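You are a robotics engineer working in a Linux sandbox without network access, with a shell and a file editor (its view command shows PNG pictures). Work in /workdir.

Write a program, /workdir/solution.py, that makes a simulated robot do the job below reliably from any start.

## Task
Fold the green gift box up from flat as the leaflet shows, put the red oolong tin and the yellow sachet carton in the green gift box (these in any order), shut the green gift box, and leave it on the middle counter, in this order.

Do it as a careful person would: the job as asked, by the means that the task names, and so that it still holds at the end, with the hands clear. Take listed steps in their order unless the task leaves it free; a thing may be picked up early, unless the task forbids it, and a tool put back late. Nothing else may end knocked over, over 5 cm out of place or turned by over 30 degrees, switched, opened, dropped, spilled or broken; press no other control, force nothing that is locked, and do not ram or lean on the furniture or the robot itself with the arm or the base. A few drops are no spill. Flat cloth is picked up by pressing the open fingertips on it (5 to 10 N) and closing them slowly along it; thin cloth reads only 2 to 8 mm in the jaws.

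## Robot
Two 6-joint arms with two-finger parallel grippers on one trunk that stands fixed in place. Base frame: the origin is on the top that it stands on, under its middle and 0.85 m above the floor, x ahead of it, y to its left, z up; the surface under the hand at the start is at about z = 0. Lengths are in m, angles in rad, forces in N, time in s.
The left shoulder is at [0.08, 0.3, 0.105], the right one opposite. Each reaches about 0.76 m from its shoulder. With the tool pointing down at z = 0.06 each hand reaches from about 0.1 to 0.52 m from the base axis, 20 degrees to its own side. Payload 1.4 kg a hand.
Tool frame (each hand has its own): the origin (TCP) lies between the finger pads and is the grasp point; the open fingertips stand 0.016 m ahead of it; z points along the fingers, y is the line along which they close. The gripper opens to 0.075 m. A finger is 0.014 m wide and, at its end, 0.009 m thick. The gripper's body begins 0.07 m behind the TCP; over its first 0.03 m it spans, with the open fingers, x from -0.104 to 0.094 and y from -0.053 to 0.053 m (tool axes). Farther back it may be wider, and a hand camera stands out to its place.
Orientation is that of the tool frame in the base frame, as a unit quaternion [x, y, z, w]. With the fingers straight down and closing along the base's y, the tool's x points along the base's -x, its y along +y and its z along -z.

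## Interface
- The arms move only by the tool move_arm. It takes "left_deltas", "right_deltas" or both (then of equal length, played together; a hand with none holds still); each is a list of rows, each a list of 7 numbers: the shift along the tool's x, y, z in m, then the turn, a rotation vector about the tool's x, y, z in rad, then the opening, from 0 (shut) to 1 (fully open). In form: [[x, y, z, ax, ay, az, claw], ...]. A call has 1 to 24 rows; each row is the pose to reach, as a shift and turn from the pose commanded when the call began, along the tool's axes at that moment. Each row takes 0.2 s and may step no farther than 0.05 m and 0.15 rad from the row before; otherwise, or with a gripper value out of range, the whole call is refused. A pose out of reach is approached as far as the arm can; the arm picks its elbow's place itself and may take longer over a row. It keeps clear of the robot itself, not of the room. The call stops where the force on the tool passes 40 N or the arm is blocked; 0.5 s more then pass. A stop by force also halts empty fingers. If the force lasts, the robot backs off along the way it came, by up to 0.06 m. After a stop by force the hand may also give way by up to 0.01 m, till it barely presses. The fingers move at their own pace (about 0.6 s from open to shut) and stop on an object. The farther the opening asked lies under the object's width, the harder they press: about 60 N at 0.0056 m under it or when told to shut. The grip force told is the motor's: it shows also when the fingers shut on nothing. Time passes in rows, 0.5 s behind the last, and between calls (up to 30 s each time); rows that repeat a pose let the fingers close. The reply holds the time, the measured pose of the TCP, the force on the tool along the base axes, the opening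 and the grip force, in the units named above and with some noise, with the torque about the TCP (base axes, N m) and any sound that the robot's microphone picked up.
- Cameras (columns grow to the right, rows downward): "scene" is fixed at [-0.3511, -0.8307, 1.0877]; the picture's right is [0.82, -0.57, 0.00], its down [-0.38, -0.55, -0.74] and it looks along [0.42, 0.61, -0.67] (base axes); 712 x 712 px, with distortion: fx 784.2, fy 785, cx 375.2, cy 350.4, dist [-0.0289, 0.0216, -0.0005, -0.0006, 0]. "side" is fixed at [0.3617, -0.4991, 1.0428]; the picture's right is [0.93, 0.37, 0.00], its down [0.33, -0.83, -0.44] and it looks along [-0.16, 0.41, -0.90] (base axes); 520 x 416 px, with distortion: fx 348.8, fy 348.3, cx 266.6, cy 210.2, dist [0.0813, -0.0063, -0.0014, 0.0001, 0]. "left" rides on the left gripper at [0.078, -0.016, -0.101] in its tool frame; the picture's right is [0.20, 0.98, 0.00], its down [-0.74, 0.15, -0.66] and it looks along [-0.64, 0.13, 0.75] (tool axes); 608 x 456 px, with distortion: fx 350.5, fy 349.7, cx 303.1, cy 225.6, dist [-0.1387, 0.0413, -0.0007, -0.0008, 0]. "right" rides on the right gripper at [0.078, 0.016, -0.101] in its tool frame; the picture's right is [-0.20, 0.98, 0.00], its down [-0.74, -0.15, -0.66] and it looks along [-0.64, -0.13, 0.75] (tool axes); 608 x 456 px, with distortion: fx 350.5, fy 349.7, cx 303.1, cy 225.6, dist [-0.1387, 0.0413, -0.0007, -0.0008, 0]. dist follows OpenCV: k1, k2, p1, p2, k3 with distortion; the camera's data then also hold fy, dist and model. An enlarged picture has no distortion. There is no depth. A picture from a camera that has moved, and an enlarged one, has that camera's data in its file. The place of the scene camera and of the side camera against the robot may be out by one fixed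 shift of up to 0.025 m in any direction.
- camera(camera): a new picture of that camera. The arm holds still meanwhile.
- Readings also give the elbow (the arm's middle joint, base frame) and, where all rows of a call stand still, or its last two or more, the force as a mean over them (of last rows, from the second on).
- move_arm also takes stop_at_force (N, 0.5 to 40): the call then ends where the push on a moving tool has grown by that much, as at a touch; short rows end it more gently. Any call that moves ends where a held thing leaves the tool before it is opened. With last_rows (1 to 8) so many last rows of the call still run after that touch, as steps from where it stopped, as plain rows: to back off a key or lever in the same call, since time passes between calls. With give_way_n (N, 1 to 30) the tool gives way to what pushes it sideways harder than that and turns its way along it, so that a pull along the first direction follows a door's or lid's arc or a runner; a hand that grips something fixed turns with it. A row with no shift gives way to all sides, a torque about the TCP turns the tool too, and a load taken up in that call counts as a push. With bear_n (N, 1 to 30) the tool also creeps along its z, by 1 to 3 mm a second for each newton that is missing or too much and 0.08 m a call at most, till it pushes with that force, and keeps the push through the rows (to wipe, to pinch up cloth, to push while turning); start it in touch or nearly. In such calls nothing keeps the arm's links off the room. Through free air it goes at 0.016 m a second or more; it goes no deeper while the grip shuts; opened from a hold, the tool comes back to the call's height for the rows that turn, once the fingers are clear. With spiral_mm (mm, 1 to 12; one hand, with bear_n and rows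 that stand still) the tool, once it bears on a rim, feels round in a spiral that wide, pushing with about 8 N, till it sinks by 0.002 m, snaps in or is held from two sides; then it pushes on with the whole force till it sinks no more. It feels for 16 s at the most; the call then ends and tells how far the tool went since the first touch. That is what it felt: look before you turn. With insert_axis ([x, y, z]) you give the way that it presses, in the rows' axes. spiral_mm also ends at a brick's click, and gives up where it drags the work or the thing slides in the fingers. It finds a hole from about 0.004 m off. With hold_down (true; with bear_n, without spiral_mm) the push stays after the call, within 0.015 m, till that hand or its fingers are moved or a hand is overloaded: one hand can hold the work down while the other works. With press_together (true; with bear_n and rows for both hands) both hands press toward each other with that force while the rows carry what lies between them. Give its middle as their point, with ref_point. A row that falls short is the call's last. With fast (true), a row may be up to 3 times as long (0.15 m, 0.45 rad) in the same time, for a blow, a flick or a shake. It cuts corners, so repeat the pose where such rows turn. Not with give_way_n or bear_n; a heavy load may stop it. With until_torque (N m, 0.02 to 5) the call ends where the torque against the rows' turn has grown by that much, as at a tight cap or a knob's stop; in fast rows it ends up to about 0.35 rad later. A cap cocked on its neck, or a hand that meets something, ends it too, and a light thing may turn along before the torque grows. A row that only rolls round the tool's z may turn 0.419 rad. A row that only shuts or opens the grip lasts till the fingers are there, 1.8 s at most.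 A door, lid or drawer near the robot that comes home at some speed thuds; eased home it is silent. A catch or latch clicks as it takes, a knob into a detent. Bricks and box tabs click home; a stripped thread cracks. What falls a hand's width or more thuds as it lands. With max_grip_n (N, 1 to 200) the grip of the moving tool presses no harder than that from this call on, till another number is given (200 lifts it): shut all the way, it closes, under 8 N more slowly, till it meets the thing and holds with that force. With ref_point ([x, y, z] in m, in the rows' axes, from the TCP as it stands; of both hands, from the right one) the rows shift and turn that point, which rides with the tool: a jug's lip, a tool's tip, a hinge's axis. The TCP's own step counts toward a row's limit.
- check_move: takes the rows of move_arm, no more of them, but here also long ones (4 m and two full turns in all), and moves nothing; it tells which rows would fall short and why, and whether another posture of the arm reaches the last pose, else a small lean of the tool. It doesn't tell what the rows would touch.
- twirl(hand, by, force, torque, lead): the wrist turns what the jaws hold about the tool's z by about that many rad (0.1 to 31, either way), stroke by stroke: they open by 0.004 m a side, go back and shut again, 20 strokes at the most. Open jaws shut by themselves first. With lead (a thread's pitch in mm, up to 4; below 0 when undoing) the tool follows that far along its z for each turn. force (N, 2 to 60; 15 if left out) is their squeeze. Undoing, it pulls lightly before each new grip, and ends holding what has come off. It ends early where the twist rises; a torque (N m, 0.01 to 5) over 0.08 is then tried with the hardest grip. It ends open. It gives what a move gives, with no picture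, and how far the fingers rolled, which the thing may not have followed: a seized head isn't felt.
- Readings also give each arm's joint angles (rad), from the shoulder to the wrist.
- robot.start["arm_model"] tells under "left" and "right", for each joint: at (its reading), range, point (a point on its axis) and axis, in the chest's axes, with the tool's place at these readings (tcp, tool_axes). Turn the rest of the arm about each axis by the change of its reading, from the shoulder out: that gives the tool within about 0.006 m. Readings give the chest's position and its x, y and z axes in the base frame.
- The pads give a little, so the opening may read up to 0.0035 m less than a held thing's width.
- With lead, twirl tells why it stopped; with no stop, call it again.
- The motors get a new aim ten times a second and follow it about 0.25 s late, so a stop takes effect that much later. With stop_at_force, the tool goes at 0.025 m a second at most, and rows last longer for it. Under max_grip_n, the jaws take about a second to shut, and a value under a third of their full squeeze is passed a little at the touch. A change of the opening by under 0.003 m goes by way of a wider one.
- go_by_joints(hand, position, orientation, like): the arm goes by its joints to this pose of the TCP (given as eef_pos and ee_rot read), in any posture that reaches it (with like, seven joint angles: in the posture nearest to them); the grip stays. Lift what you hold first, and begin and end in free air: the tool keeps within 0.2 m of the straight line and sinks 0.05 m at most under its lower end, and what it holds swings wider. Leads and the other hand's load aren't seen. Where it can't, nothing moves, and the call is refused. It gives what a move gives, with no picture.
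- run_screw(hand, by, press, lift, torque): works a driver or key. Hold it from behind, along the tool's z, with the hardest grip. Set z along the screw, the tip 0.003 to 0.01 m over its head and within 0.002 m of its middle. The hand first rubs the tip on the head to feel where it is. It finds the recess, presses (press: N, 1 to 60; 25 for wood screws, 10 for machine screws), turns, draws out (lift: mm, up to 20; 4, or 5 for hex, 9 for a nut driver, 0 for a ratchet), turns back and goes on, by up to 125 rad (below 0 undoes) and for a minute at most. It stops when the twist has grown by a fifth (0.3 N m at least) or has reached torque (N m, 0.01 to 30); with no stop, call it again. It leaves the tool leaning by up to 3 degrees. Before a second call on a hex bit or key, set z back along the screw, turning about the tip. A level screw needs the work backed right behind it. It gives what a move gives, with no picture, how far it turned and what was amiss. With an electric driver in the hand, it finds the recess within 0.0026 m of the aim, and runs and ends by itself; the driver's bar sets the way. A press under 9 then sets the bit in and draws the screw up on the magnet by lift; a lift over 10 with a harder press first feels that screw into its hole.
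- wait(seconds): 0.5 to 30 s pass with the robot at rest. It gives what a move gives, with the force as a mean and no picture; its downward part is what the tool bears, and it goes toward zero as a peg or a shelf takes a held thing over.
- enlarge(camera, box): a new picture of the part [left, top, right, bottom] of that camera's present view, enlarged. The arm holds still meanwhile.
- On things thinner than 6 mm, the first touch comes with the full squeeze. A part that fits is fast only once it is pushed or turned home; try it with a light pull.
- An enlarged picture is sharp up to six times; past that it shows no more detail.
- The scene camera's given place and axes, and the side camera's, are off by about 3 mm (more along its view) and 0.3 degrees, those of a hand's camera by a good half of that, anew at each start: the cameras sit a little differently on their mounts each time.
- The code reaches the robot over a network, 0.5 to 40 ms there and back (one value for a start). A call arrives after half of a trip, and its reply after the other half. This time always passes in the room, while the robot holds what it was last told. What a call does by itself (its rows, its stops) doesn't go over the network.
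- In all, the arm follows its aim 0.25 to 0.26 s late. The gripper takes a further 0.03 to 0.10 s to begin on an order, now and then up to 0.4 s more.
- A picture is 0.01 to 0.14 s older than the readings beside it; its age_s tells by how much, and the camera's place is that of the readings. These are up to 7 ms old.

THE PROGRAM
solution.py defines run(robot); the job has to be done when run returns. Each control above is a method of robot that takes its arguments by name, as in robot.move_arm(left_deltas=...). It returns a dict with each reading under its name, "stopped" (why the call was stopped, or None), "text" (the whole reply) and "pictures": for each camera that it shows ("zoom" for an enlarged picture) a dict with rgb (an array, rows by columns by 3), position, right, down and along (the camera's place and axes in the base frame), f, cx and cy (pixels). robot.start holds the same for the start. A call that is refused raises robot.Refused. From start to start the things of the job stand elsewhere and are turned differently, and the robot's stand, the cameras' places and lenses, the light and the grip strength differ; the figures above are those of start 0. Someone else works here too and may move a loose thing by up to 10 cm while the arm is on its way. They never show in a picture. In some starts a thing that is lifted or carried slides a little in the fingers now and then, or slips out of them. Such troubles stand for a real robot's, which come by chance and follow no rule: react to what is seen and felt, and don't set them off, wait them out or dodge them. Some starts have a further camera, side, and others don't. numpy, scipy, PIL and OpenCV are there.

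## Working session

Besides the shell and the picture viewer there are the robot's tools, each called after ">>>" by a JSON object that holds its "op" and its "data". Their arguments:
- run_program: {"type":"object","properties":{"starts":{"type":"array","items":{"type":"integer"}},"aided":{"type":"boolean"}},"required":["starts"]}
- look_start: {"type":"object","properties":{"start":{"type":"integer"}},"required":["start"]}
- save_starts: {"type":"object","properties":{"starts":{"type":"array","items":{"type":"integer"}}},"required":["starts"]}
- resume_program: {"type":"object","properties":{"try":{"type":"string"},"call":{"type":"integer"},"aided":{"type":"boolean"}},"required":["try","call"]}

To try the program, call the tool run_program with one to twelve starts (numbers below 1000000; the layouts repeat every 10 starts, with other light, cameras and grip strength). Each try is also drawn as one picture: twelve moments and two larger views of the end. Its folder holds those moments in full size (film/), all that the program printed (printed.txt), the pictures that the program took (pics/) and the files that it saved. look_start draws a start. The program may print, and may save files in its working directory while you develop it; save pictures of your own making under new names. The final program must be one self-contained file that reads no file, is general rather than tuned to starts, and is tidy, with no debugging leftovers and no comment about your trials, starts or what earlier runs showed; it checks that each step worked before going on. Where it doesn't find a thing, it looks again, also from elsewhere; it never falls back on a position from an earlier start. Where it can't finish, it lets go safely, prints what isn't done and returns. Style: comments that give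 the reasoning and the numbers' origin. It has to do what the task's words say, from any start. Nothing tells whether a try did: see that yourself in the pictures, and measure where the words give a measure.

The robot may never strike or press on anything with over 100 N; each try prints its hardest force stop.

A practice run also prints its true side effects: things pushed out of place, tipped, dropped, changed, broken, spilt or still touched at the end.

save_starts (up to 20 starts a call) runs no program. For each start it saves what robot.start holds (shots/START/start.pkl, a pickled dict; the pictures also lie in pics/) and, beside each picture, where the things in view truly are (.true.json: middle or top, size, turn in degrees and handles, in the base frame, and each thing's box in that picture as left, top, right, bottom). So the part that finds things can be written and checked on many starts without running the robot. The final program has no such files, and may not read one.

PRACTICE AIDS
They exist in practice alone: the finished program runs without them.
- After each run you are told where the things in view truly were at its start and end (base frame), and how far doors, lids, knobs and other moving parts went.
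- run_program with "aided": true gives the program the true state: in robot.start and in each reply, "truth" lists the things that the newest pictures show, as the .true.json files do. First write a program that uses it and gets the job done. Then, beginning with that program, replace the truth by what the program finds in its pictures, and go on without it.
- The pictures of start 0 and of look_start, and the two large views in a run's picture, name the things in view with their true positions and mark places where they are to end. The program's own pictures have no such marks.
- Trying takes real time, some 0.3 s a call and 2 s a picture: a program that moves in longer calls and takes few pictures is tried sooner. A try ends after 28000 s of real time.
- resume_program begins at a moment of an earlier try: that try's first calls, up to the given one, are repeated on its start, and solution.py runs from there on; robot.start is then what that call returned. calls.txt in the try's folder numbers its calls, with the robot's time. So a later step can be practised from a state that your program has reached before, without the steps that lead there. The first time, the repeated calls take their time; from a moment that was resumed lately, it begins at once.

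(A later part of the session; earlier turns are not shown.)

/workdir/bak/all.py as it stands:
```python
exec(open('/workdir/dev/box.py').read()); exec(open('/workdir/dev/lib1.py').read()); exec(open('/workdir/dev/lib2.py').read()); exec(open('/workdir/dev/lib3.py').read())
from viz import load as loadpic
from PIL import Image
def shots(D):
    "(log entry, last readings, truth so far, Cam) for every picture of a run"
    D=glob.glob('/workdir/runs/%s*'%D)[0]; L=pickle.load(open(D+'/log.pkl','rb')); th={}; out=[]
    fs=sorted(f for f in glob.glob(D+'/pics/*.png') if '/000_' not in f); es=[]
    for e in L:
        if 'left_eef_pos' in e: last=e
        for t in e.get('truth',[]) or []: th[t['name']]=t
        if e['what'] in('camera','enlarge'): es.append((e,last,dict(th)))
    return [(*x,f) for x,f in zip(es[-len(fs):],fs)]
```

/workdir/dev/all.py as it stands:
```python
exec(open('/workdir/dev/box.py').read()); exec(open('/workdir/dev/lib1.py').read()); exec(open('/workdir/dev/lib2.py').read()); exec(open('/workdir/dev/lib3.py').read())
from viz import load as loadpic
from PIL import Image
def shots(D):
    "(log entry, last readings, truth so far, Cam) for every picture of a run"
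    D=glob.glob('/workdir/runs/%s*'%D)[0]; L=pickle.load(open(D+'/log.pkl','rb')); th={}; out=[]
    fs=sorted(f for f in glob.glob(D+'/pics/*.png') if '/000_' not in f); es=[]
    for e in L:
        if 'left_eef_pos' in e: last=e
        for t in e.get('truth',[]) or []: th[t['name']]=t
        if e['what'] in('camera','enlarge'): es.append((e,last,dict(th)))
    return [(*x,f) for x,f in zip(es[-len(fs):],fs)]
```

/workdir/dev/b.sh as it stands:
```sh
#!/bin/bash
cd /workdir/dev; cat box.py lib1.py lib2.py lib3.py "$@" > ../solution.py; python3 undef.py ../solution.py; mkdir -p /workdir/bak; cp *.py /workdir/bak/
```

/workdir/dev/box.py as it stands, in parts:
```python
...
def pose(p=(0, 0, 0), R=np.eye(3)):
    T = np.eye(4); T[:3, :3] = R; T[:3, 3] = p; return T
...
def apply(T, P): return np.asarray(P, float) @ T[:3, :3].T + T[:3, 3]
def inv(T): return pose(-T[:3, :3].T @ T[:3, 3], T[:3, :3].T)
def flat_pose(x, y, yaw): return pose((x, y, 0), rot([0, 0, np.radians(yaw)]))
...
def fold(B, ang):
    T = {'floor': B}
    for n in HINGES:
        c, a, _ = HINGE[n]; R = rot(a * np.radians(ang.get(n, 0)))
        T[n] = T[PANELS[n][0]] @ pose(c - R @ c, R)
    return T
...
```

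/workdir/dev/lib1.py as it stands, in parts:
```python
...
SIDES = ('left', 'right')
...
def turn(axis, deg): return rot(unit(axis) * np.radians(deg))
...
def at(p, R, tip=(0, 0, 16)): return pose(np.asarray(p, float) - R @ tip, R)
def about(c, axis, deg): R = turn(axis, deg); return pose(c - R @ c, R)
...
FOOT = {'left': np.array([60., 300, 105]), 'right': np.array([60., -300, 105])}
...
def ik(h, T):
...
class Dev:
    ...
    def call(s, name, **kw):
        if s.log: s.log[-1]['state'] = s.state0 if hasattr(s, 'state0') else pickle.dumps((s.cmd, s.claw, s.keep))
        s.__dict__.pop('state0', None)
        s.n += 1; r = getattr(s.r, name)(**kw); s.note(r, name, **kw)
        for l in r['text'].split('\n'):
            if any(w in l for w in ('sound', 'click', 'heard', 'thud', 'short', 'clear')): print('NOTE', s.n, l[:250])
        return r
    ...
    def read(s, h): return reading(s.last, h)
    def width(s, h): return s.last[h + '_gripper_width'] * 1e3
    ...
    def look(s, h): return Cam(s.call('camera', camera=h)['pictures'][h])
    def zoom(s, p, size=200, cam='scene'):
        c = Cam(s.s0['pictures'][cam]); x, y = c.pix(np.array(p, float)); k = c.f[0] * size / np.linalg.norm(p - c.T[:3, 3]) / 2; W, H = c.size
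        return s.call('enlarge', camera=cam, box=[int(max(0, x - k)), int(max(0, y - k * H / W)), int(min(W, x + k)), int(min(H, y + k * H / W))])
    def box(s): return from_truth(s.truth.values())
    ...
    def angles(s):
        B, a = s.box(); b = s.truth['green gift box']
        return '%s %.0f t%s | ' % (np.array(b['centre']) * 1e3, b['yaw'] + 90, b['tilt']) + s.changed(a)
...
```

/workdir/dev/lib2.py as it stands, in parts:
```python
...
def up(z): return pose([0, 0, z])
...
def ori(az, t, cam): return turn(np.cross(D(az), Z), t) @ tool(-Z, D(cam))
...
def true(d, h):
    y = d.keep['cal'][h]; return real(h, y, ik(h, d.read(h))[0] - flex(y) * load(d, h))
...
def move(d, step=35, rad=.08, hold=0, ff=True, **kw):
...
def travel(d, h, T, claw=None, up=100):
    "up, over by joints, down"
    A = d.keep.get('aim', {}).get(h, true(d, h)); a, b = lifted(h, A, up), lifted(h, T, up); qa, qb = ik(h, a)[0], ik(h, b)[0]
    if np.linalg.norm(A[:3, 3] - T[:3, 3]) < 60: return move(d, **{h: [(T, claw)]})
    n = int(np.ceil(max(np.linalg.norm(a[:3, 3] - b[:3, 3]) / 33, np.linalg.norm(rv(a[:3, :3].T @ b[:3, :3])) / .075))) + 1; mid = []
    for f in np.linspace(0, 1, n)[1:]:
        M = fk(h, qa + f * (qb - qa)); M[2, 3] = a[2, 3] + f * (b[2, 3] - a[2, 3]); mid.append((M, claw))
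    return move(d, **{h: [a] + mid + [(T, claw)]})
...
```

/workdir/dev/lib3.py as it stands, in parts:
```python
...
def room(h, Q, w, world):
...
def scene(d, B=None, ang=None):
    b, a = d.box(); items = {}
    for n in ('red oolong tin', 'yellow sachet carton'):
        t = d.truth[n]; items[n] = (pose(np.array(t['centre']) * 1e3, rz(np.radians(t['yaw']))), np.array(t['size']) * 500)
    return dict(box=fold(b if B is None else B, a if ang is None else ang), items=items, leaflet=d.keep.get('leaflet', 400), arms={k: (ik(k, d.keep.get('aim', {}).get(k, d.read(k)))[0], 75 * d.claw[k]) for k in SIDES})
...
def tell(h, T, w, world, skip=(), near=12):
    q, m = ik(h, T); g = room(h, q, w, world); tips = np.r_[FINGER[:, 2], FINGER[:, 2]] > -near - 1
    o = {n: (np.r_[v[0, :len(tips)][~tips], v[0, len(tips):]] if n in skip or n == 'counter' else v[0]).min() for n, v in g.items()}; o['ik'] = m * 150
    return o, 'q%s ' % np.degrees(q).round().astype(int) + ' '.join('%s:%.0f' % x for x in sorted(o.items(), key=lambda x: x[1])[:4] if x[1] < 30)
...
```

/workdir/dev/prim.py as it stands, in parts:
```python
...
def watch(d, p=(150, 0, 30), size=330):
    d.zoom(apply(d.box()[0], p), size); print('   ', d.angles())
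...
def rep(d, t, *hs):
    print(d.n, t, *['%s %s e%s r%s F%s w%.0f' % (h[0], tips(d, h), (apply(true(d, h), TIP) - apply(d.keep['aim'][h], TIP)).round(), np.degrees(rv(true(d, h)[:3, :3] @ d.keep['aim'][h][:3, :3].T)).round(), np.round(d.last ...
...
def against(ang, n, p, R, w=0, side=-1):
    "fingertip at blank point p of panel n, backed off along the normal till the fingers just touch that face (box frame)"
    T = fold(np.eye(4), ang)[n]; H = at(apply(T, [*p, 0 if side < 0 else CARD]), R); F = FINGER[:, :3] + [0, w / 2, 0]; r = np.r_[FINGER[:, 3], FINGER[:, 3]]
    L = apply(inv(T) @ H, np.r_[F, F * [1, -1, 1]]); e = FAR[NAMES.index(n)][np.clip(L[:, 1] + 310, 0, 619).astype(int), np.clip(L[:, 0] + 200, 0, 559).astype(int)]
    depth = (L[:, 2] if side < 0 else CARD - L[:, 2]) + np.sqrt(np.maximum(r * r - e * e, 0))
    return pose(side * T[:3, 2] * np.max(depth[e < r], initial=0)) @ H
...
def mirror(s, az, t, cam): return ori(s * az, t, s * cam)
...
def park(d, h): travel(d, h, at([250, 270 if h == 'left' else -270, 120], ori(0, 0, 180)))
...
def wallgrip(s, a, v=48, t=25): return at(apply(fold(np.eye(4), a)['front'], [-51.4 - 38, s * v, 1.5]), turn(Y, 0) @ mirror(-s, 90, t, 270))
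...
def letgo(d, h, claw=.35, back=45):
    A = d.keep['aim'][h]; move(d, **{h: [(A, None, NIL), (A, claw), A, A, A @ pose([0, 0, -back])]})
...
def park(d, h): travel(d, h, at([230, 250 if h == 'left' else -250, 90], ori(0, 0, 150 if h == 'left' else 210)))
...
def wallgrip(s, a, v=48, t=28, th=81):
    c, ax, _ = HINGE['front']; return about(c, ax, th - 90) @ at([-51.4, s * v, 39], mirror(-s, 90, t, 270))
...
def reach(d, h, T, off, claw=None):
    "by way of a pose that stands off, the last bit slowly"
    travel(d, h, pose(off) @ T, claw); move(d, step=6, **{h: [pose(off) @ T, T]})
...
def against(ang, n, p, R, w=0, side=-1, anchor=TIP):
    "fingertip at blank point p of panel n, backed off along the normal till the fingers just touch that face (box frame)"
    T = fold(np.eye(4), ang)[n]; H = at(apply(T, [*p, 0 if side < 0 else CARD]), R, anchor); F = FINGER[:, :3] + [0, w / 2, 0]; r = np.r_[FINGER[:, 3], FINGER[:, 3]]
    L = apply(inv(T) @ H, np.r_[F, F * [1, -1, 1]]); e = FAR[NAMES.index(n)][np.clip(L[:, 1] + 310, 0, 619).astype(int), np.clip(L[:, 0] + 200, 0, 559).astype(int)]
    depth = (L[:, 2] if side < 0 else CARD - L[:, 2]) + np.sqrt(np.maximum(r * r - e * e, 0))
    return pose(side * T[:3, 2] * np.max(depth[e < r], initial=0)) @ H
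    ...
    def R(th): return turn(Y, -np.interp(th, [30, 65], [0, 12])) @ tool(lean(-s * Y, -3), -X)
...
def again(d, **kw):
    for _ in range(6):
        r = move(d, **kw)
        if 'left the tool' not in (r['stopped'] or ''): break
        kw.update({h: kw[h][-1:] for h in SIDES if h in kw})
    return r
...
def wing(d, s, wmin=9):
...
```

```bash
cd /workdir/dev; cat >> prim.py <<'E'
def put(d, h, name, t=12):
    s = 1 if h == 'left' else -1; I = d.truth[name]; p = np.array(I['centre']) * 1e3; home = np.degrees(np.arctan2(*(FOOT[h] - p)[1::-1]))
    cam = min((I['yaw'], I['yaw'] + 180), key=lambda c: abs((c - home + 180) % 360 - 180))
    G = at([*p[:2], 6], ori(cam + 180, t, cam)); reach(d, h, G, [0, 0, 40], 1); move(d, hold=5, max_grip_n=20, **{h: [(G, 0)]}); rep(d, 'grip', h)
    move(d, hold=3, **{h: [up(80) @ G]}); rep(d, 'up', h)
    B = d.box()[0]; G = B @ at([7, -4 * s, 34], turn(Y, -14) @ mirror(s, 270, t, 90))
    U = pose([-22, 0, 55]) @ G; V = pose([-60, 0, 10]) @ U; print(tell(h, G, 55, scene(d), (), 25)[1], '|', tell(h, U, 55, scene(d), (), 25)[1])
    travel(d, h, V); move(d, step=8, hold=1, **{h: [V, U, G]}); rep(d, 'in', h); move(d, hold=4, max_grip_n=200, **{h: [(G, (d.width(h) + 7) / 75)]}); move(d, step=12, **{h: [U, V]}); d.look(h)
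    print(np.round(apply(inv(d.box()[0]), np.array(d.truth[name]['centre']) * 1e3)), d.truth[name]['yaw'], d.angles())
def fronthold(d, h, to=None, force=8):
    s = 1 if h == 'left' else -1; B, a = d.box(); G = B @ wallgrip(s, a, 34, 38, a['front'])
    reach(d, h, G, B[:3, :3] @ [0, 20 * s, 35], .35); move(d, hold=4, **{h: [(G, 0)]})
    G = (B if to is None else to) @ wallgrip(s, a, 34, 38, 89); again(d, step=12, rad=.04, hold=1, **{h: [(G, None, -2 * Z), (G, None, -force * Z)]}); d.look(h); rep(d, 'wall', h)
E
cat > e39.py <<'E'
FROM = ('075_start9', 322)
def job(d):
    put(d, 'right', 'yellow sachet carton'); park(d, 'right')
    put(d, 'left', 'red oolong tin'); park(d, 'left')
    fronthold(d, 'right', flat_pose(235, -20, 0)); wing(d, 1); park(d, 'left'); letgo(d, 'right'); park(d, 'right')
E
./b.sh prim.py e39.py
```

```text
built
```

>>> {"op": "resume_program", "data": {"try": "075_start9", "call": 322, "aided": true}}

```text
start 9: the program ran to its end; ended at 812 s after 53 calls; force stops 0; side effects: none; picture: runs/076_start9/film.png
truly, at the start (base frame, m): green gift box middle [0.133, 0.069, 0.002], turned -102.0 degrees; red oolong tin middle [0.289, 0.321, 0.009], turned 114.0 degrees; green gift box inside top [0.137, 0.068, 0.003], turned -102.0 degrees; yellow sachet carton middle [0.372, -0.156, 0.009], turned 23.0 degrees; middle counter top [0.23, 0.02, 0.0], turned -90.0 degrees; gift box leaflet middle [0.504, 0.117, 0.133], turned -90.0 degrees; green gift box left lid wing middle [0.311, 0.128, 0.002], turned to 0.0 degrees (shut 90.0, open 0.0); green gift box left back ear middle [0.233, 0.153, 0.002], turned to 0.0 degrees (shut 90.0, open 0.0); green gift box left inner wall middle [0.17, 0.246, 0.002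], turned to -0.0 degrees (shut 90.0, open 0.0); green gift box left wall top middle [0.163, 0.213, 0.002], turned to -0.0 degrees (shut 90.0, open 0.0); green gift box left outer wall middle [0.156, 0.18, 0.002], turned to -0.0 degrees (shut 90.0, open 0.0); green gift box right lid wing middle [0.273, -0.057, 0.002], turned to 0.0 degrees (shut 90.0, open 0.0); green gift box tuck flap middle [0.367, 0.02, 0.002], turned to -0.0 degrees (shut 90.0, open 0.0); green gift box lid middle [0.292, 0.035, 0.002], turned to -0.0 degrees (shut 90.0, open 0.0); green gift box back wall middle [0.213, 0.052, 0.002], turned to -0.0 degrees (shut 90.0, open 0.0); green gift box right back ear middle [0.191, -0.048, 0.002], turned to 0.0 degrees (shut 90.0, open 0.0)
truly, at the end (base frame, m): green gift box middle [0.231, -0.02, 0.002], turned -87.0 degrees; red oolong tin middle [0.238, -0.024, 0.029], turned 93.0 degrees; green gift box inside top [0.235, -0.02, 0.003], turned -87.0 degrees; yellow sachet carton middle [0.243, -0.017, 0.012], turned 94.0 degrees; middle counter top [0.23, 0.02, 0.0], turned -90.0 degrees; green gift box right lid wing middle [0.287, -0.112, 0.113], turned to -3.1 degrees (shut 90.0, open 0.0); green gift box right wall top middle [0.235, -0.101, 0.062], turned to 93.2 degrees (shut 90.0, open 0.0); green gift box right outer wall middle [0.236, -0.104, 0.032], turned to 89.6 degrees (shut 90.0, open 0.0); green gift box right inner wall middle [0.235, -0.097, 0.032], turned to 86.1 degrees (shut 90.0, open 0.0); green gift box right back ear middle [0.264, -0.099, 0.03], turned to 89.5 degrees (shut 90.0, open 0.0); green gift box left lid wing middle [0.274, 0.076, 0.112], turned to 4.5 degrees (shut 90.0, open 0.0); green gift box left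 wall top middle [0.228, 0.06, 0.063], turned to 83.9 degrees (shut 90.0, open 0.0); green gift box left outer wall middle [0.227, 0.063, 0.032], turned to 89.6 degrees (shut 90.0, open 0.0); green gift box left back ear middle [0.256, 0.061, 0.03], turned to 89.5 degrees (shut 90.0, open 0.0); green gift box left inner wall middle [0.228, 0.056, 0.034], turned to 95.4 degrees (shut 90.0, open 0.0); green gift box lid middle [0.281, -0.018, 0.112], turned to -0.2 degrees (shut 90.0, open 0.0)
truly, parts that move: green gift box left lid wing turns from 90 (shut) to 0 (open) degrees: 0 at the start, -0.2 to 15.6 on the way, 4.5 at the end; green gift box left back ear turns from 90 (shut) to 0 (open) degrees: 0 at the start, 0 to 89.5 on the way, 89.5 at the end; green gift box left inner wall turns from 90 (shut) to 0 (open) degrees: -0 at the start, -0 to 96 on the way, 95.4 at the end; green gift box left wall top turns from 90 (shut) to 0 (open) degrees: -0 at the start, -0 to 84.4 on the way, 83.9 at the end; green gift box left outer wall turns from 90 (shut) to 0 (open) degrees: -0 at the start, -0 to 89.9 on the way, 89.6 at the end; green gift box right lid wing turns from 90 (shut) to 0 (open) degrees: 0 at the start, -3.1 to 0 on the way, -3.1 at the end; green gift box tuck flap turns from 90 (shut) to 0 (open) degrees: -0 at the start, -0 to 51.6 on the way, 30.6 at the end; green gift box lid turns from 90 (shut) to 0 (open) degrees: -0 at the start, -1.4 to 14 on the way, -0.2 at the end
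326 grip r [ 127.3 -194.1    5.1] e[ 2. -0. -1.] r[ 0. -1.  0.] F[-1. -0.  1.] w54 [237.  31.   2.] 3 t0 | back=86 bearL=89 bearR=89 fearL=89 fearR=89 front=88 innerL=95 innerR=86 outerL=90 outerR=90 topL=84 topR=93 tuck=39 wingR=-3
327 up r [ 120.8 -196.2   86.3] e[-4. -3.  0.] r[-0.  1. -0.] F[ 0.  0. -3.] w54 [237.  31.   2.] 3 t0 | 
q[ 68  18 102  43   7 -28] front:8 back:11 tuck:12 lid:16 | q[ 71  14  94  55   8 -25] front:21 tuck:23
330 in r [ 8.1  4.8 32.9] e[ 1.  1. -1.] r[ 0.  0. -0.] F[ 0. -0.  2.] w54 [237.  31.   2.] 3 t0 | tuck=43
[11.  2. 12.] 93.0 [237.  31.   2.] 3 t0 | 
338 grip l [ 79.9 303.9   4.6] e[ 2.  1. -1.] r[-0. -1. -0.] F[3. 0. 0.] w52 [237.  31.   2.] 3 t0 | 
339 up l [ 75.2 302.2  85.3] e[-3. -1. -1.] r[-0.  1. -0.] F[-1.  1. -3.] w51 [237.  31.   2.] 3 t0 | 
q[-64   7 115  41  -8  26] yellow sachet carton:7 front:8 back:11 tuck:12 | q[-67   3 107  54  -9  22] tuck:20 front:21
342 in l [ 6.6 -2.2 34.2] e[-1.  2.  0.] r[-0.  0.  0.] F[-2.  1.  5.] w51 [237.  31.   2.] 3 t0 | tuck=52
[ 7. -3. 29.] 93.0 [237.  31.   2.] 3 t0 | 
354 wall r [-53.3 -33.   38.2] e[ 4.  1. -1.] r[ 1. -1.  0.] F[ 0.  3. 10.] w2 [240. -20.   2.] 0 t0 | 
q[-14  -6 133  22  64  56] wingL:10 lid:29 | q[-25 -10 138   6  57  39] lid:9 tuck:18 wingL:18
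358 wingL l [ 60.1  94.3 101.3] e[-1. -2.  0.] r[-0. -1. -0.] F[6. 1. 1.] w29 [239. -20.   3.] 1 t1 | wingL=14
360 wingL l [ 65.8  75.9 101.5] e[11. -0. -1.] r[ 1. -3.  1.] F[7. 4. 2.] w37 [238. -21.   2.] 1 t1 | lid=8 wingL=16
362 wingL l [ 63.8  69.6 107. ] e[19.  0.  4.] r[-0. -5.  2.] F[ 7. -4.  1.] w31 [234. -20.   4.] 4 t3 | front=90
364 squeeze l [ 63.9  43.2 103.7] e[14. -1.  4.] r[-0. -4.  2.] F[-1.  7. -1.] w22 [235. -21.   4.] 3 t3 | back=91 wingL=13
366 squeeze l [ 62.4  44.  101.7] e[5. 0. 2.] r[-0. -1.  1.] F[-2. -1.  0.] w9 [235. -21.   4.] 3 t3 | lid=5 wingL=8
    [231. -19.   5.] 4 t4 | lid=7 wingL=15
```

```bash
cd /workdir/dev; cat >> prim.py <<'E'
def wing(d, s, wmin=9):
    h = SIDES[s < 0]; n = 'wing' + 'LR'[s < 0]; B, a = d.box(); R = mirror(s, 270, 68, 90); sg = np.sign(R[0, 1])
    def P(th, back, lid, r, F):
        A = {**a, n: th, 'back': back, 'lid': lid}; T = fold(np.eye(4), A); u = apply(T[n], [148, s * (72.3 + r), 0])[0]
        w = np.clip(64 - u, 0, 60) if th > 30 else 0
        return B @ against(A, n, (148, s * (72.3 + r)), R, w, anchor=[0, -sg * (w / 2 + 4), 16]), w / 75, F * B[:3, :3] @ T[n][:3, 2]
    T, c, _ = P(a[n], a['back'], a['lid'], 30, 0)
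    reach(d, h, pose([6, 0, 0]) @ T, [5, 45 * s, 15], 0)
    for ks in ([(a[n], a['back'], a['lid'], 30, 0), (12, 90, 6, 32, 3), (28, 90, 10, 34, 4.5)], [(50, 90, 8, 36, 3.5), (70, 90, 4, 34, 2.5)], [(90, 89, 0, 32, 2), (112, 87, -3, 31, 2), (132, 86, -5, 30, 2)]):
        move(d, step=7, **{h: [P(*k) for k in ks]}); d.zoom(apply(B, [30, 60 * s, 100]), 260); rep(d, n, h)
    if d.box()[1][n] < 100: return
    mid = apply(fold(np.eye(4), {'back': 87})['lid'], [150, s * 46, 3])
    for w in (22, wmin):
        again(d, step=5, hold=3, **{h: [(B @ at(mid - [w / 2 - 3, 0, 0], R), w / 75, NIL)]}); d.zoom(apply(B, [30, 60 * s, 100]), 260); rep(d, 'squeeze', h)
    d.call('wait', seconds=4); G = B @ at(mid - [18, 0, 0], R)
    again(d, hold=2, **{h: [(G, .7)]}); move(d, step=8, **{h: [G @ pose([0, 0, -70])]}); d.call('wait', seconds=1); watch(d, (0, 0, 80), 380)
E
cat > e40.py <<'E'
FROM = ('076_start9', 354)
def job(d):
    wing(d, 1); park(d, 'left'); letgo(d, 'right'); park(d, 'right')
    fronthold(d, 'left', flat_pose(235, 20, 0)); wing(d, -1); park(d, 'right'); watch(d, (0, 0, 80), 380)
E
./b.sh prim.py e40.py
```

```text
built
```

>>> {"op": "resume_program", "data": {"try": "076_start9", "call": 354, "aided": true}}

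```text
start 9: the program ran to its end; ended at 835 s after 35 calls; force stops 0; side effects: gift box front is still touched; picture: runs/077_start9/film.png
truly, at the start (base frame, m): green gift box middle [0.133, 0.069, 0.002], turned -102.0 degrees; red oolong tin middle [0.289, 0.321, 0.009], turned 114.0 degrees; green gift box inside top [0.137, 0.068, 0.003], turned -102.0 degrees; yellow sachet carton middle [0.372, -0.156, 0.009], turned 23.0 degrees; middle counter top [0.23, 0.02, 0.0], turned -90.0 degrees; gift box leaflet middle [0.504, 0.117, 0.133], turned -90.0 degrees; green gift box left lid wing middle [0.311, 0.128, 0.002], turned to 0.0 degrees (shut 90.0, open 0.0); green gift box left back ear middle [0.233, 0.153, 0.002], turned to 0.0 degrees (shut 90.0, open 0.0); green gift box left inner wall middle [0.17, 0.246, 0.002], turned to -0.0 degrees (shut 90.0, open 0.0); green gift box left wall top middle [0.163, 0.213, 0.002], turned to -0.0 degrees (shut 90.0, open 0.0); green gift box left outer wall middle [0.156, 0.18, 0.002], turned to -0.0 degrees (shut 90.0, open 0.0); green gift box right lid wing middle [0.273, -0.057, 0.002], turned to 0.0 degrees (shut 90.0, open 0.0); green gift box tuck flap middle [0.367, 0.02, 0.002], turned to -0.0 degrees (shut 90.0, open 0.0); green gift box lid middle [0.292, 0.035, 0.002], turned to -0.0 degrees (shut 90.0, open 0.0); green gift box back wall middle [0.213, 0.052, 0.002], turned to -0.0 degrees (shut 90.0, open 0.0); green gift box right back ear middle [0.191, -0.048, 0.002], turned to 0.0 degrees (shut 90.0, open 0.0)
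truly, at the end (base frame, m): green gift box middle [0.243, 0.026, 0.002], turned -90.0 degrees; red oolong tin middle [0.251, 0.023, 0.029], turned 94.0 degrees; green gift box inside top [0.247, 0.026, 0.003], turned -90.0 degrees; yellow sachet carton middle [0.254, 0.029, 0.012], turned 92.0 degrees; green gift box front wall middle [0.19, 0.026, 0.032], turned to 88.0 degrees (shut 90.0, open 0.0); green gift box left front ear middle [0.213, 0.106, 0.031], turned to 89.4 degrees (shut 90.0, open 0.0); green gift box left wall top middle [0.243, 0.106, 0.063], turned to 83.8 degrees (shut 90.0, open 0.0); green gift box left inner wall middle [0.243, 0.102, 0.034], turned to 95.5 degrees (shut 90.0, open 0.0); green gift box left outer wall middle [0.243, 0.109, 0.032], turned to 89.6 degrees (shut 90.0, open 0.0); green gift box left back ear middle [0.272, 0.106, 0.031], turned to 89.4 degrees (shut 90.0, open 0.0); green gift box back wall middle [0.295, 0.026, 0.032], turned to 88.4 degrees (shut 90.0, open 0.0); green gift box right front ear middle [0.213, -0.054, 0.031], turned to 89.4 degrees (shut 90.0, open 0.0); green gift box left lid wing middle [0.281, 0.112, 0.113], turned to 51.9 degrees (shut 90.0, open 0.0); green gift box right inner wall middle [0.243, -0.05, 0.033], turned to 87.1 degrees (shut 90.0, open 0.0); green gift box right wall top middle [0.243, -0.054, 0.062], turned to 92.2 degrees (shut 90.0, open 0.0); green gift box lid middle [0.298, 0.026, 0.112], turned to -1.3 degrees (shut 90.0, open 0.0)
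truly, parts that move: green gift box left lid wing turns from 90 (shut) to 0 (open) degrees: 0 at the start, -0.2 to 89.7 on the way, 51.9 at the end; green gift box left back ear turns from 90 (shut) to 0 (open) degrees: 0 at the start, 0 to 89.5 on the way, 89.4 at the end; green gift box left inner wall turns from 90 (shut) to 0 (open) degrees: -0 at the start, -0 to 95.5 on the way, 95.5 at the end; green gift box left wall top turns from 90 (shut) to 0 (open) degrees: -0 at the start, -0 to 83.9 on the way, 83.8 at the end; green gift box left outer wall turns from 90 (shut) to 0 (open) degrees: -0 at the start, -0 to 89.6 on the way, 89.6 at the end; green gift box right lid wing turns from 90 (shut) to 0 (open) degrees: 0 at the start, -3.2 to 168.2 on the way, 97.9 at the end; green gift box tuck flap turns from 90 (shut) to 0 (open) degrees: -0 at the start, -0 to 50.4 on the way, 39.4 at the end; green gift box lid turns from 90 (shut) to 0 (open) degrees: -0 at the start, -1.4 to 0.9 on the way, -1.3 at the end
358 wingL l [38.  99.8 94.9] e[-6. -2. -1.] r[-0.  1. -1.] F[7. 2. 1.] w0 [237. -19.   3.] 2 t1 | back=86 bearL=90 bearR=90 fearL=89 fearR=89 front=88 innerL=95 innerR=86 outerL=90 outerR=90 topL=84 topR=93 tuck=52 wingL=24 wingR=-3
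360 wingL l [46.7 83.7 95.8] e[-5. -2. -0.] r[-1.  0. -1.] F[-2.  2. -2.] w46 [237. -20.   3.] 2 t2 | front=90 wingL=70
362 wingL l [ 40.8  78.1 101.5] e[ 4.  2. -2.] r[ 1. -1.  1.] F[ 4. -2. -0.] w26 [240. -23.   2.] -1 t1 | wingL=90
370 wall l [-55.6  26.3  41.5] e[ 3. -5.  3.] r[-2. -0. -0.] F[-0. -2.  9.] w2 [242.  23.   2.] 0 t0 | back=89 front=88 tuck=42 wingL=52
374 wingR r [  34.8 -100.9   97.1] e[-5.  3.  2.] r[1. 0. 1.] F[ 6. -3.  1.] w0 [241.  23.   2.] -1 t1 | wingR=23
376 wingR r [ 44.9 -82.6  96.5] e[-7.  3.  1.] r[1. 1. 1.] F[ 2. -3.  0.] w46 [239.  22.   2.] -2 t0 | wingR=74
378 wingR r [ 43.7 -71.4 101.9] e[ 1. -1. -2.] r[-0. -0. -0.] F[5. 1. 0.] w26 [240.  23.   2.] -2 t0 | wingR=102
380 squeeze r [ 44.2 -48.5  99.1] e[-1.  1. -1.] r[0. 0. 0.] F[-4. -6. -2.] w22 [243.  26.   2.] 1 t0 | wingR=148
382 squeeze r [ 48.6 -49.7  99.8] e[-4. -1. -0.] r[0. 2. 1.] F[ 3. -1.  1.] w8 [243.  26.   2.] 0 t0 | wingR=168
    [243.  26.   2.] 0 t0 | tuck=39 wingR=98
    [243.  26.   2.] 0 t0 |
```

```bash
cd /workdir/dev; sed -i 's/w = np.clip(64 - u, 0, 60) if th > 30 else 0/w = np.clip(72 - u, 0, 62) if th > 30 else 0/; s/(132, 86, -5, 30, 2)\])/(132, 86, -5, 30, 3)])/; s/if d.box()\[1\]\[n\] < 100: return/if d.box()[1][n] < 85: return/' prim.py; cat >> prim.py <<'E'
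def tuckway(d, h, B, ks, r=32, tag='tuck'):
    s = 1 if h == 'left' else -1; a = d.box()[1]
    def P(lid, th, N, T):
        A = {**a, 'back': 89, 'lid': lid, 'tuck': th}; M = fold(np.eye(4), A)['tuck']; R = mirror(s, -12, np.interp(lid + th, [90, 175], [48, 58]), 168)
        return B @ against(A, 'tuck', (212.1 + r, 0), R), 0, B[:3, :3] @ (N * M[:3, 2] + T * M[:3, 0])
    if ks[0][2] == 0: reach(d, h, up(5) @ P(*ks[0])[0], [-10, 0, 20], 0)
    for k in ks:
        move(d, step=6, **{h: [P(*k)]}); d.zoom(apply(B, [0, 0, 90]), 330); rep(d, '%s %d %d' % (tag, *k[:2]), h)
E
cat > e41.py <<'E'
FROM = ('077_start9', 389)
def job(d):
    letgo(d, 'left'); park(d, 'left'); fronthold(d, 'right', flat_pose(235, 0, 0)); wing(d, 1); park(d, 'left'); letgo(d, 'right'); park(d, 'right'); watch(d, (0, 0, 80), 380)
    B, a = d.box()
    tuckway(d, 'left', B, [(0, a['tuck'], 0, 0), (3, 65, 2.5, -1), (6, 88, 3, 0), (22, 90, 3, 1.5), (36, 96, 3, 1.5), (48, 108, 3, 1), (58, 114, 3, 1), (68, 112, 3, 1)])
E
./b.sh prim.py e41.py; tail -2 ../runs/077_start9/calls.txt
```

```text
built
388 835.1 s move_arm
389 835.1 s enlarge
```

>>> {"op": "resume_program", "data": {"try": "077_start9", "call": 389, "aided": true}}

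```text
start 9: the program ran to its end; ended at 919 s after 47 calls; force stops 0; side effects: none; picture: runs/078_start9/film.png
truly, at the start (base frame, m): green gift box middle [0.133, 0.069, 0.002], turned -102.0 degrees; red oolong tin middle [0.289, 0.321, 0.009], turned 114.0 degrees; green gift box inside top [0.137, 0.068, 0.003], turned -102.0 degrees; yellow sachet carton middle [0.372, -0.156, 0.009], turned 23.0 degrees; middle counter top [0.23, 0.02, 0.0], turned -90.0 degrees; gift box leaflet middle [0.504, 0.117, 0.133], turned -90.0 degrees; green gift box left lid wing middle [0.311, 0.128, 0.002], turned to 0.0 degrees (shut 90.0, open 0.0); green gift box left back ear middle [0.233, 0.153, 0.002], turned to 0.0 degrees (shut 90.0, open 0.0); green gift box left inner wall middle [0.17, 0.246, 0.002], turned to -0.0 degrees (shut 90.0, open 0.0); green gift box left wall top middle [0.163, 0.213, 0.002], turned to -0.0 degrees (shut 90.0, open 0.0); green gift box left outer wall middle [0.156, 0.18, 0.002], turned to -0.0 degrees (shut 90.0, open 0.0); green gift box right lid wing middle [0.273, -0.057, 0.002], turned to 0.0 degrees (shut 90.0, open 0.0); green gift box tuck flap middle [0.367, 0.02, 0.002], turned to -0.0 degrees (shut 90.0, open 0.0); green gift box lid middle [0.292, 0.035, 0.002], turned to -0.0 degrees (shut 90.0, open 0.0); green gift box back wall middle [0.213, 0.052, 0.002], turned to -0.0 degrees (shut 90.0, open 0.0); green gift box right back ear middle [0.191, -0.048, 0.002], turned to 0.0 degrees (shut 90.0, open 0.0)
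truly, at the end (base frame, m): green gift box middle [0.242, -0.002, 0.002], turned -89.0 degrees; red oolong tin middle [0.25, -0.006, 0.029], turned 94.0 degrees; green gift box inside top [0.246, -0.002, 0.003], turned -89.0 degrees; yellow sachet carton middle [0.254, 0.001, 0.012], turned 93.0 degrees; middle counter top [0.23, 0.02, 0.0], turned -90.0 degrees; green gift box front wall middle [0.189, -0.003, 0.032], turned to 87.2 degrees (shut 90.0, open 0.0); green gift box left wall top middle [0.241, 0.078, 0.063], turned to 83.7 degrees (shut 90.0, open 0.0); green gift box right wall top middle [0.244, -0.082, 0.062], turned to 91.8 degrees (shut 90.0, open 0.0); green gift box right front ear middle [0.213, -0.083, 0.032], turned to 89.4 degrees (shut 90.0, open 0.0); green gift box left inner wall middle [0.241, 0.074, 0.034], turned to 95.6 degrees (shut 90.0, open 0.0); green gift box right inner wall middle [0.244, -0.079, 0.033], turned to 87.5 degrees (shut 90.0, open 0.0); green gift box left outer wall middle [0.24, 0.081, 0.032], turned to 89.5 degrees (shut 90.0, open 0.0); green gift box right outer wall middle [0.244, -0.086, 0.032], turned to 89.5 degrees (shut 90.0, open 0.0); green gift box lid middle [0.304, -0.001, 0.112], turned to 0.9 degrees (shut 90.0, open 0.0); green gift box back wall middle [0.297, -0.001, 0.032], turned to 84.0 degrees (shut 90.0, open 0.0); green gift box left lid wing middle [0.281, 0.074, 0.114], turned to 82.8 degrees (shut 90.0, open 0.0)
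truly, parts that move: green gift box left lid wing turns from 90 (shut) to 0 (open) degrees: 0 at the start, -0.2 to 172 on the way, 82.8 at the end; green gift box left back ear turns from 90 (shut) to 0 (open) degrees: 0 at the start, 0 to 89.5 on the way, 89.4 at the end; green gift box left inner wall turns from 90 (shut) to 0 (open) degrees: -0 at the start, -0 to 95.6 on the way, 95.6 at the end; green gift box left wall top turns from 90 (shut) to 0 (open) degrees: -0 at the start, -0 to 83.9 on the way, 83.7 at the end; green gift box left outer wall turns from 90 (shut) to 0 (open) degrees: -0 at the start, -0 to 89.6 on the way, 89.5 at the end; green gift box right lid wing turns from 90 (shut) to 0 (open) degrees: 0 at the start, 0 to 87.8 on the way, 87.8 at the end; green gift box tuck flap turns from 90 (shut) to 0 (open) degrees: -0 at the start, -0 to 92.1 on the way, 45.7 at the end; green gift box lid turns from 90 (shut) to 0 (open) degrees: -0 at the start, -3.4 to 7.1 on the way, 0.9 at the end
397 wall r [-54.1 -29.1  39.6] e[4. 3. 1.] r[ 1. -2. -0.] F[0. 5. 9.] w2 [241.  -2.   2.] 0 t0 | back=85 bearL=89 bearR=89 fearL=89 fearR=89 front=87 innerL=96 innerR=87 outerL=90 outerR=90 topL=84 topR=92 tuck=39 wingL=52 wingR=88
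401 wingL l [ 39.1  84.8 113.2] e[  1. -20.  18.] r[-8. -1. -2.] F[1. 1. 0.] w0 [240.  -2.   2.] 0 t0 | lid=3 wingL=63
403 wingL l [ 55.7  67.9 118.6] e[  5. -20.  23.] r[-8. -3. -2.] F[ 5.  3. -0.] w54 [240.  -2.   2.] 0 t0 | lid=-3 wingL=100
405 wingL l [ 55.7  60.3 128. ] e[ 16. -16.  24.] r[-7. -5. -1.] F[ 4. -2.  0.] w34 [241.  -3.   2.] 0 t0 | wingL=118
407 squeeze l [ 57.5  30.4 129.4] e[ 11. -19.  29.] r[-8. -5. -1.] F[-4.  3.  0.] w22 [241.  -4.   2.] -1 t0 | lid=-1 wingL=162
STOP 408 stopped in row 4 (left hand): the held thing left the tool; the commanded pose is now the measured one
410 squeeze l [ 52.5  39.  117.6] e[-0. -9. 18.] r[-4. -2. -3.] F[-1.  1.  8.] w8 [242.  -4.   2.] 0 t0 | lid=3 tuck=27 wingL=172
    [242.  -2.   2.] 1 t0 | lid=0 tuck=30 wingL=83
    [242.  -2.   2.] 1 t0 | lid=-1 tuck=43
423 tuck 0 42 l [ 46.1   1.6 195.6] e[4. 2. 1.] r[ 0. -1.  1.] F[ 1. -3.  5.] w0 [242.  -2.   7.] 1 t6 | tuck=62
425 tuck 3 65 l [ 18.9  -0.3 179.3] e[-4. -0. -3.] r[ 0.  1. -0.] F[ 1. -3.  4.] w0 [242.  -2.   2.] 1 t1 | tuck=75
427 tuck 6 88 l [  7.9   0.9 161.5] e[-4.  1. -5.] r[ 1.  1. -0.] F[ 0. -4.  4.] w0 [242.  -2.   2.] 1 t0 | tuck=92
429 tuck 22 90 l [-21.4   2.7 139.5] e[-7.  3. -9.] r[ 1.  2. -1.] F[ 0. -4.  2.] w0 [242.  -2.   2.] 1 t0 | lid=1 tuck=46
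431 tuck 36 96 l [-34.    2.4 117.2] e[-3.  2. -9.] r[ 1.  1. -1.] F[-1. -3.  1.] w0 [242.  -2.   2.] 1 t0 | 
433 tuck 48 108 l [-37.    1.7  97.7] e[ 0.  2. -5.] r[ 1. -0.  0.] F[ 1. -0.  2.] w0 [242.  -2.   2.] 1 t0 | 
435 tuck 58 114 l [-39.    1.3  83.6] e[ 2.  1. -2.] r[ 1. -1.  0.] F[1. 0. 2.] w0 [242.  -2.   2.] 1 t0 | 
NOTE 436 left hand out of reach, approached as far as the arm can: row 3 (row 3: the arm would meet the robot's body; short by 0.008 m and 0.0 rad)
FAILED Short() [('run', 470), ('job', 912), ('tuckway', 907), ('move', 296), ('go', 223)]
```

```bash
cd /workdir/dev
cat > t.py <<'E'
from all import *
exec(open('prim.py').read())
import itertools
ang = dict(front=88, back=89, tuck=42, wingL=95, wingR=170, **{n+k: 90 for n in ('fear','bear','outer','top','inner') for k in 'LR'})
h, s = 'right', -1; out = []
for x, y, yaw, t in itertools.product((220, 250, 280), (-40, 20, 80, 140), (-40, -25, -10, 5, 20), (45, 56, 68, 80)):
    B = flat_pose(x, y, yaw); G = at(apply(fold(np.eye(4), ang)['lid'], [155, s * 46, 3]), mirror(s, 270, t, 90)); c = np.array([51.4, 0, 62.6]); m = []
    for lid in (0, 30, 66):
        H = B @ about(c, -Y, lid) @ G; q, mm = ik(h, H); r = room(h, q, 8, dict(box=fold(B, {**ang, 'lid': lid}), items={}, leaflet=355, arms={}))
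        m.append(min([(round(float(v.min())), n) for n, v in r.items() if n not in ('lid', 'wingR')] + [(round(np.degrees(mm)), 'ik')]) + (lid, tuple(np.degrees(q).round().astype(int).tolist())))
    out.append((min(m), x, y, yaw, t))
for o in sorted(out, reverse=True)[:6]: print(o)
for o in out:
    if o[1:4] in ((250, 20, 5), (250, 20, -10)): print(o)
E
python3 t.py
```

```text
((3, 'tuck', 0, (63, -4, 138, -21, 12, 5)), 280, 140, -40, 68)
((3, 'tuck', 0, (63, -9, 142, -21, -2, -1)), 220, 140, -25, 68)
((3, 'tuck', 0, (62, -21, 151, -17, 11, 5)), 250, 80, -40, 68)
((3, 'tuck', 0, (62, -44, 160, -4, 11, 5)), 220, 20, -40, 68)
((3, 'tuck', 0, (57, -5, 139, -21, -7, -3)), 250, 140, -25, 68)
((3, 'tuck', 0, (56, -17, 148, -19, 5, 2)), 280, 80, -40, 68)
((-12, 'tuck', 0, (38, -8, 122, 30, -28, -32)), 250, 20, -10, 45)
((-20, 'body', 66, (74, -13, 172, -54, 25, -63)), 250, 20, -10, 56)
((-47, 'body', 66, (63, -9, 178, -71, 4, -67)), 250, 20, -10, 68)
((-59, 'body', 66, (50, 7, 181, -94, -21, -68)), 250, 20, -10, 80)
((-12, 'tuck', 0, (35, 2, 110, 41, -38, -50)), 250, 20, 5, 45)
((-29, 'body', 66, (56, -16, 174, -55, -7, -71)), 250, 20, 5, 56)
((-37, 'body', 66, (43, -7, 176, -69, -31, -73)), 250, 20, 5, 68)
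((-28, 'body', 66, (33, 8, 174, -85, -53, -72)), 250, 20, 5, 80)
```

```bash
cd /workdir/dev; cat > t.py <<'E'
from all import *
exec(open('prim.py').read())
import itertools
ang = dict(front=88, back=89, tuck=42, wingL=95, wingR=170, **{n+k: 90 for n in ('fear','bear','outer','top','inner') for k in 'LR'})
s = -1; out = []; c = np.array([51.4, 0, 62.6])
def gap(h, H, w, B, A, skip, arms={}):
    q, mm = ik(h, H); r = room(h, q, w, dict(box=fold(B, A), items={}, leaflet=355, arms=arms))
    return min([(round(float(v.min())), n) for n, v in r.items() if n not in skip] + [(round(np.degrees(mm)), 'ik')])
G = at(apply(fold(np.eye(4), ang)['lid'], [150, s * 48, 3]), mirror(s, 270, 70, 90))
for x, y, yaw in itertools.product((230, 255), (-20, 20, 60, 100), (-45, -35, -25, -15)):
    B = flat_pose(x, y, yaw); Hs = {lid: B @ about(c, -Y, lid) @ G for lid in (0, 45, 66)}
    m = min(gap('right', H, 8, B, {**ang, 'lid': l}, ('lid', 'wingR', 'tuck', 'topR', 'outerR', 'innerR', 'bearR')) for l, H in Hs.items())
    if m[0] < 6: continue
    bestp = []
    for az, t, dc in itertools.product((-60, -40, -20, 0, 20), (35, 48, 60), (-40, 0, 40)):
        R = ori(az, t, az + 180 + dc); g = []
        for lid, th in ((45, 45), (45, 112), (66, 112)):
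            A = {**ang, 'lid': lid, 'tuck': th}; H = B @ at(apply(fold(np.eye(4), A)['tuck'], [240, 10, -5]), R)
            g.append(gap('left', H, 0, B, A, ('tuck', 'front'), {'right': (ik('right', Hs[lid])[0], 8)}))
        q = ik('left', H)[0]; v = room('left', q, 0, dict(box=fold(B, A), items={}, leaflet=355, arms={}))['tuck'][0]; g.append((round(float(v[4:16].min())) + 8, 'tuckblade'))
        bestp.append((min(g), az, t, dc))
    print(x, y, yaw, m, max(bestp))
E
python3 t.py
```

```text
230 20 -45 (7, 'body') ((14, 'lid'), -40, 60, -40)
230 60 -35 (15, 'ik') ((12, 'ik'), 0, 60, 40)
230 100 -25 (16, 'fearR') ((11, 'lid'), -40, 48, -40)
230 100 -15 (12, 'ik') ((14, 'lid'), 0, 60, 40)
255 20 -45 (14, 'ik') ((14, 'lid'), -40, 60, -40)
255 60 -45 (12, 'body') ((14, 'lid'), -40, 60, -40)
255 60 -35 (15, 'ik') ((13, 'ik'), -40, 60, -40)
255 100 -45 (6, 'body') ((14, 'lid'), -40, 60, -40)
255 100 -35 (16, 'fearR') ((14, 'lid'), -40, 60, -40)
255 100 -25 (16, 'fearR') ((12, 'ik'), 0, 60, 40)
255 100 -15 (13, 'ik') ((14, 'lid'), 0, 60, 40)
```

```bash
cd /workdir/dev; python3 - <<'E'
s=open('prim.py').read()
i=s.rindex("def wing(d, s, wmin=9):")
s=s[:i]+s[i:].replace("def wing(d, s, wmin=9):","def wing(d, s, wmin=9, keep=False):").replace("    d.call('wait', seconds=4); G = B @ at(mid - [18, 0, 0], R)","    if keep: return\n    d.call('wait', seconds=4); G = B @ at(mid - [18, 0, 0], R)")
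open('prim.py','w').write(s)
E
cat >> prim.py <<'E'
def shut(d, s=-1):
    h = SIDES[s < 0]; o = SIDES[s > 0]; B, a = d.box(); c = np.array([51.4, 0, 62.6])
    def show(t, k): d.zoom(apply(B, [0, 0, 70]), 330); rep(d, t, k)
    again(d, hold=3, **{h: [(d.keep['aim'][h], 0)]}); show('firm', h); B, a = d.box(); G = inv(fold(B, a)['lid']) @ true(d, h)
    letgo(d, o); park(d, o)
    def H(lid, F=3): return fold(B, {'back': 89.5, 'lid': lid})['lid'] @ G, 0, -F * Z
    for ls in ((8, 16, 24), (32, 40, 46)): again(d, step=6, **{h: [H(l) for l in ls]}); show('lid', h)
    R = mirror(-s, -40, 55, 100)
    def P(lid, th, N, r=30):
        A = {**a, 'back': 89.5, 'lid': lid, 'tuck': th}; M = fold(np.eye(4), A)['tuck']
        return B @ against(A, 'tuck', (212.1 + r, -10 * s), R), 0, B[:3, :3] @ (N * M[:3, 2])
    t0 = d.box()[1]['tuck']; reach(d, o, up(5) @ P(46, t0, 0)[0], [0, 0, 20], 0)
    for ts in ((t0, 60, 75), (90, 103, 115)): move(d, step=6, **{o: [P(46, t, 2) for t in ts]}); show('tuck', o)
    for ls in ((51, 56), (61, 66)): again(d, step=5, **{o: [P(l, 115, 2) for l in ls], h: [H(l) for l in ls]}); show('both', o)
    T = P(66, 100, 0)[0]; move(d, step=6, **{o: [(T, 0, NIL), pose(B[:3, :3] @ [-12, 0, 10]) @ T]}); show('off', o)
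    def L(lid, F=0): return B @ against({**a, 'back': 89.5, 'lid': lid}, 'lid', (195, -20 * s), R), 0, -F * Z
    move(d, step=8, **{o: [pose(B[:3, :3] @ [-12, 0, 50]) @ T, up(12) @ L(66)[0], L(66)]}); show('on', o)
    A = d.keep['aim'][h]; again(d, hold=3, **{h: [(A, 12 / 75, NIL)]}); again(d, step=8, **{h: [A @ pose([0, 0, -60])]}); show('free', h)
    for ls in ((72, 78), (84, 90)): move(d, step=4, hold=2, **{o: [L(l, 4) for l in ls]}); show('down', o)
    move(d, hold=2, **{o: [L(90, 12)]}); d.call('wait', seconds=3); show('pressed', o)
    move(d, step=5, **{o: [L(88), L(70), up(30) @ L(70)[0]]}); d.call('wait', seconds=8); show('left', o); park(d, o); park(d, h); d.call('wait', seconds=20); show('end', o)
E
cat > e42.py <<'E'
FROM = ('076_start9', 354)
def job(d):
    wing(d, 1); park(d, 'left'); letgo(d, 'right'); park(d, 'right')
    fronthold(d, 'left', flat_pose(245, 100, -25)); watch(d, (0, 0, 80), 380); wing(d, -1, keep=True); shut(d)
E
./b.sh prim.py e42.py
```

```text
built
```

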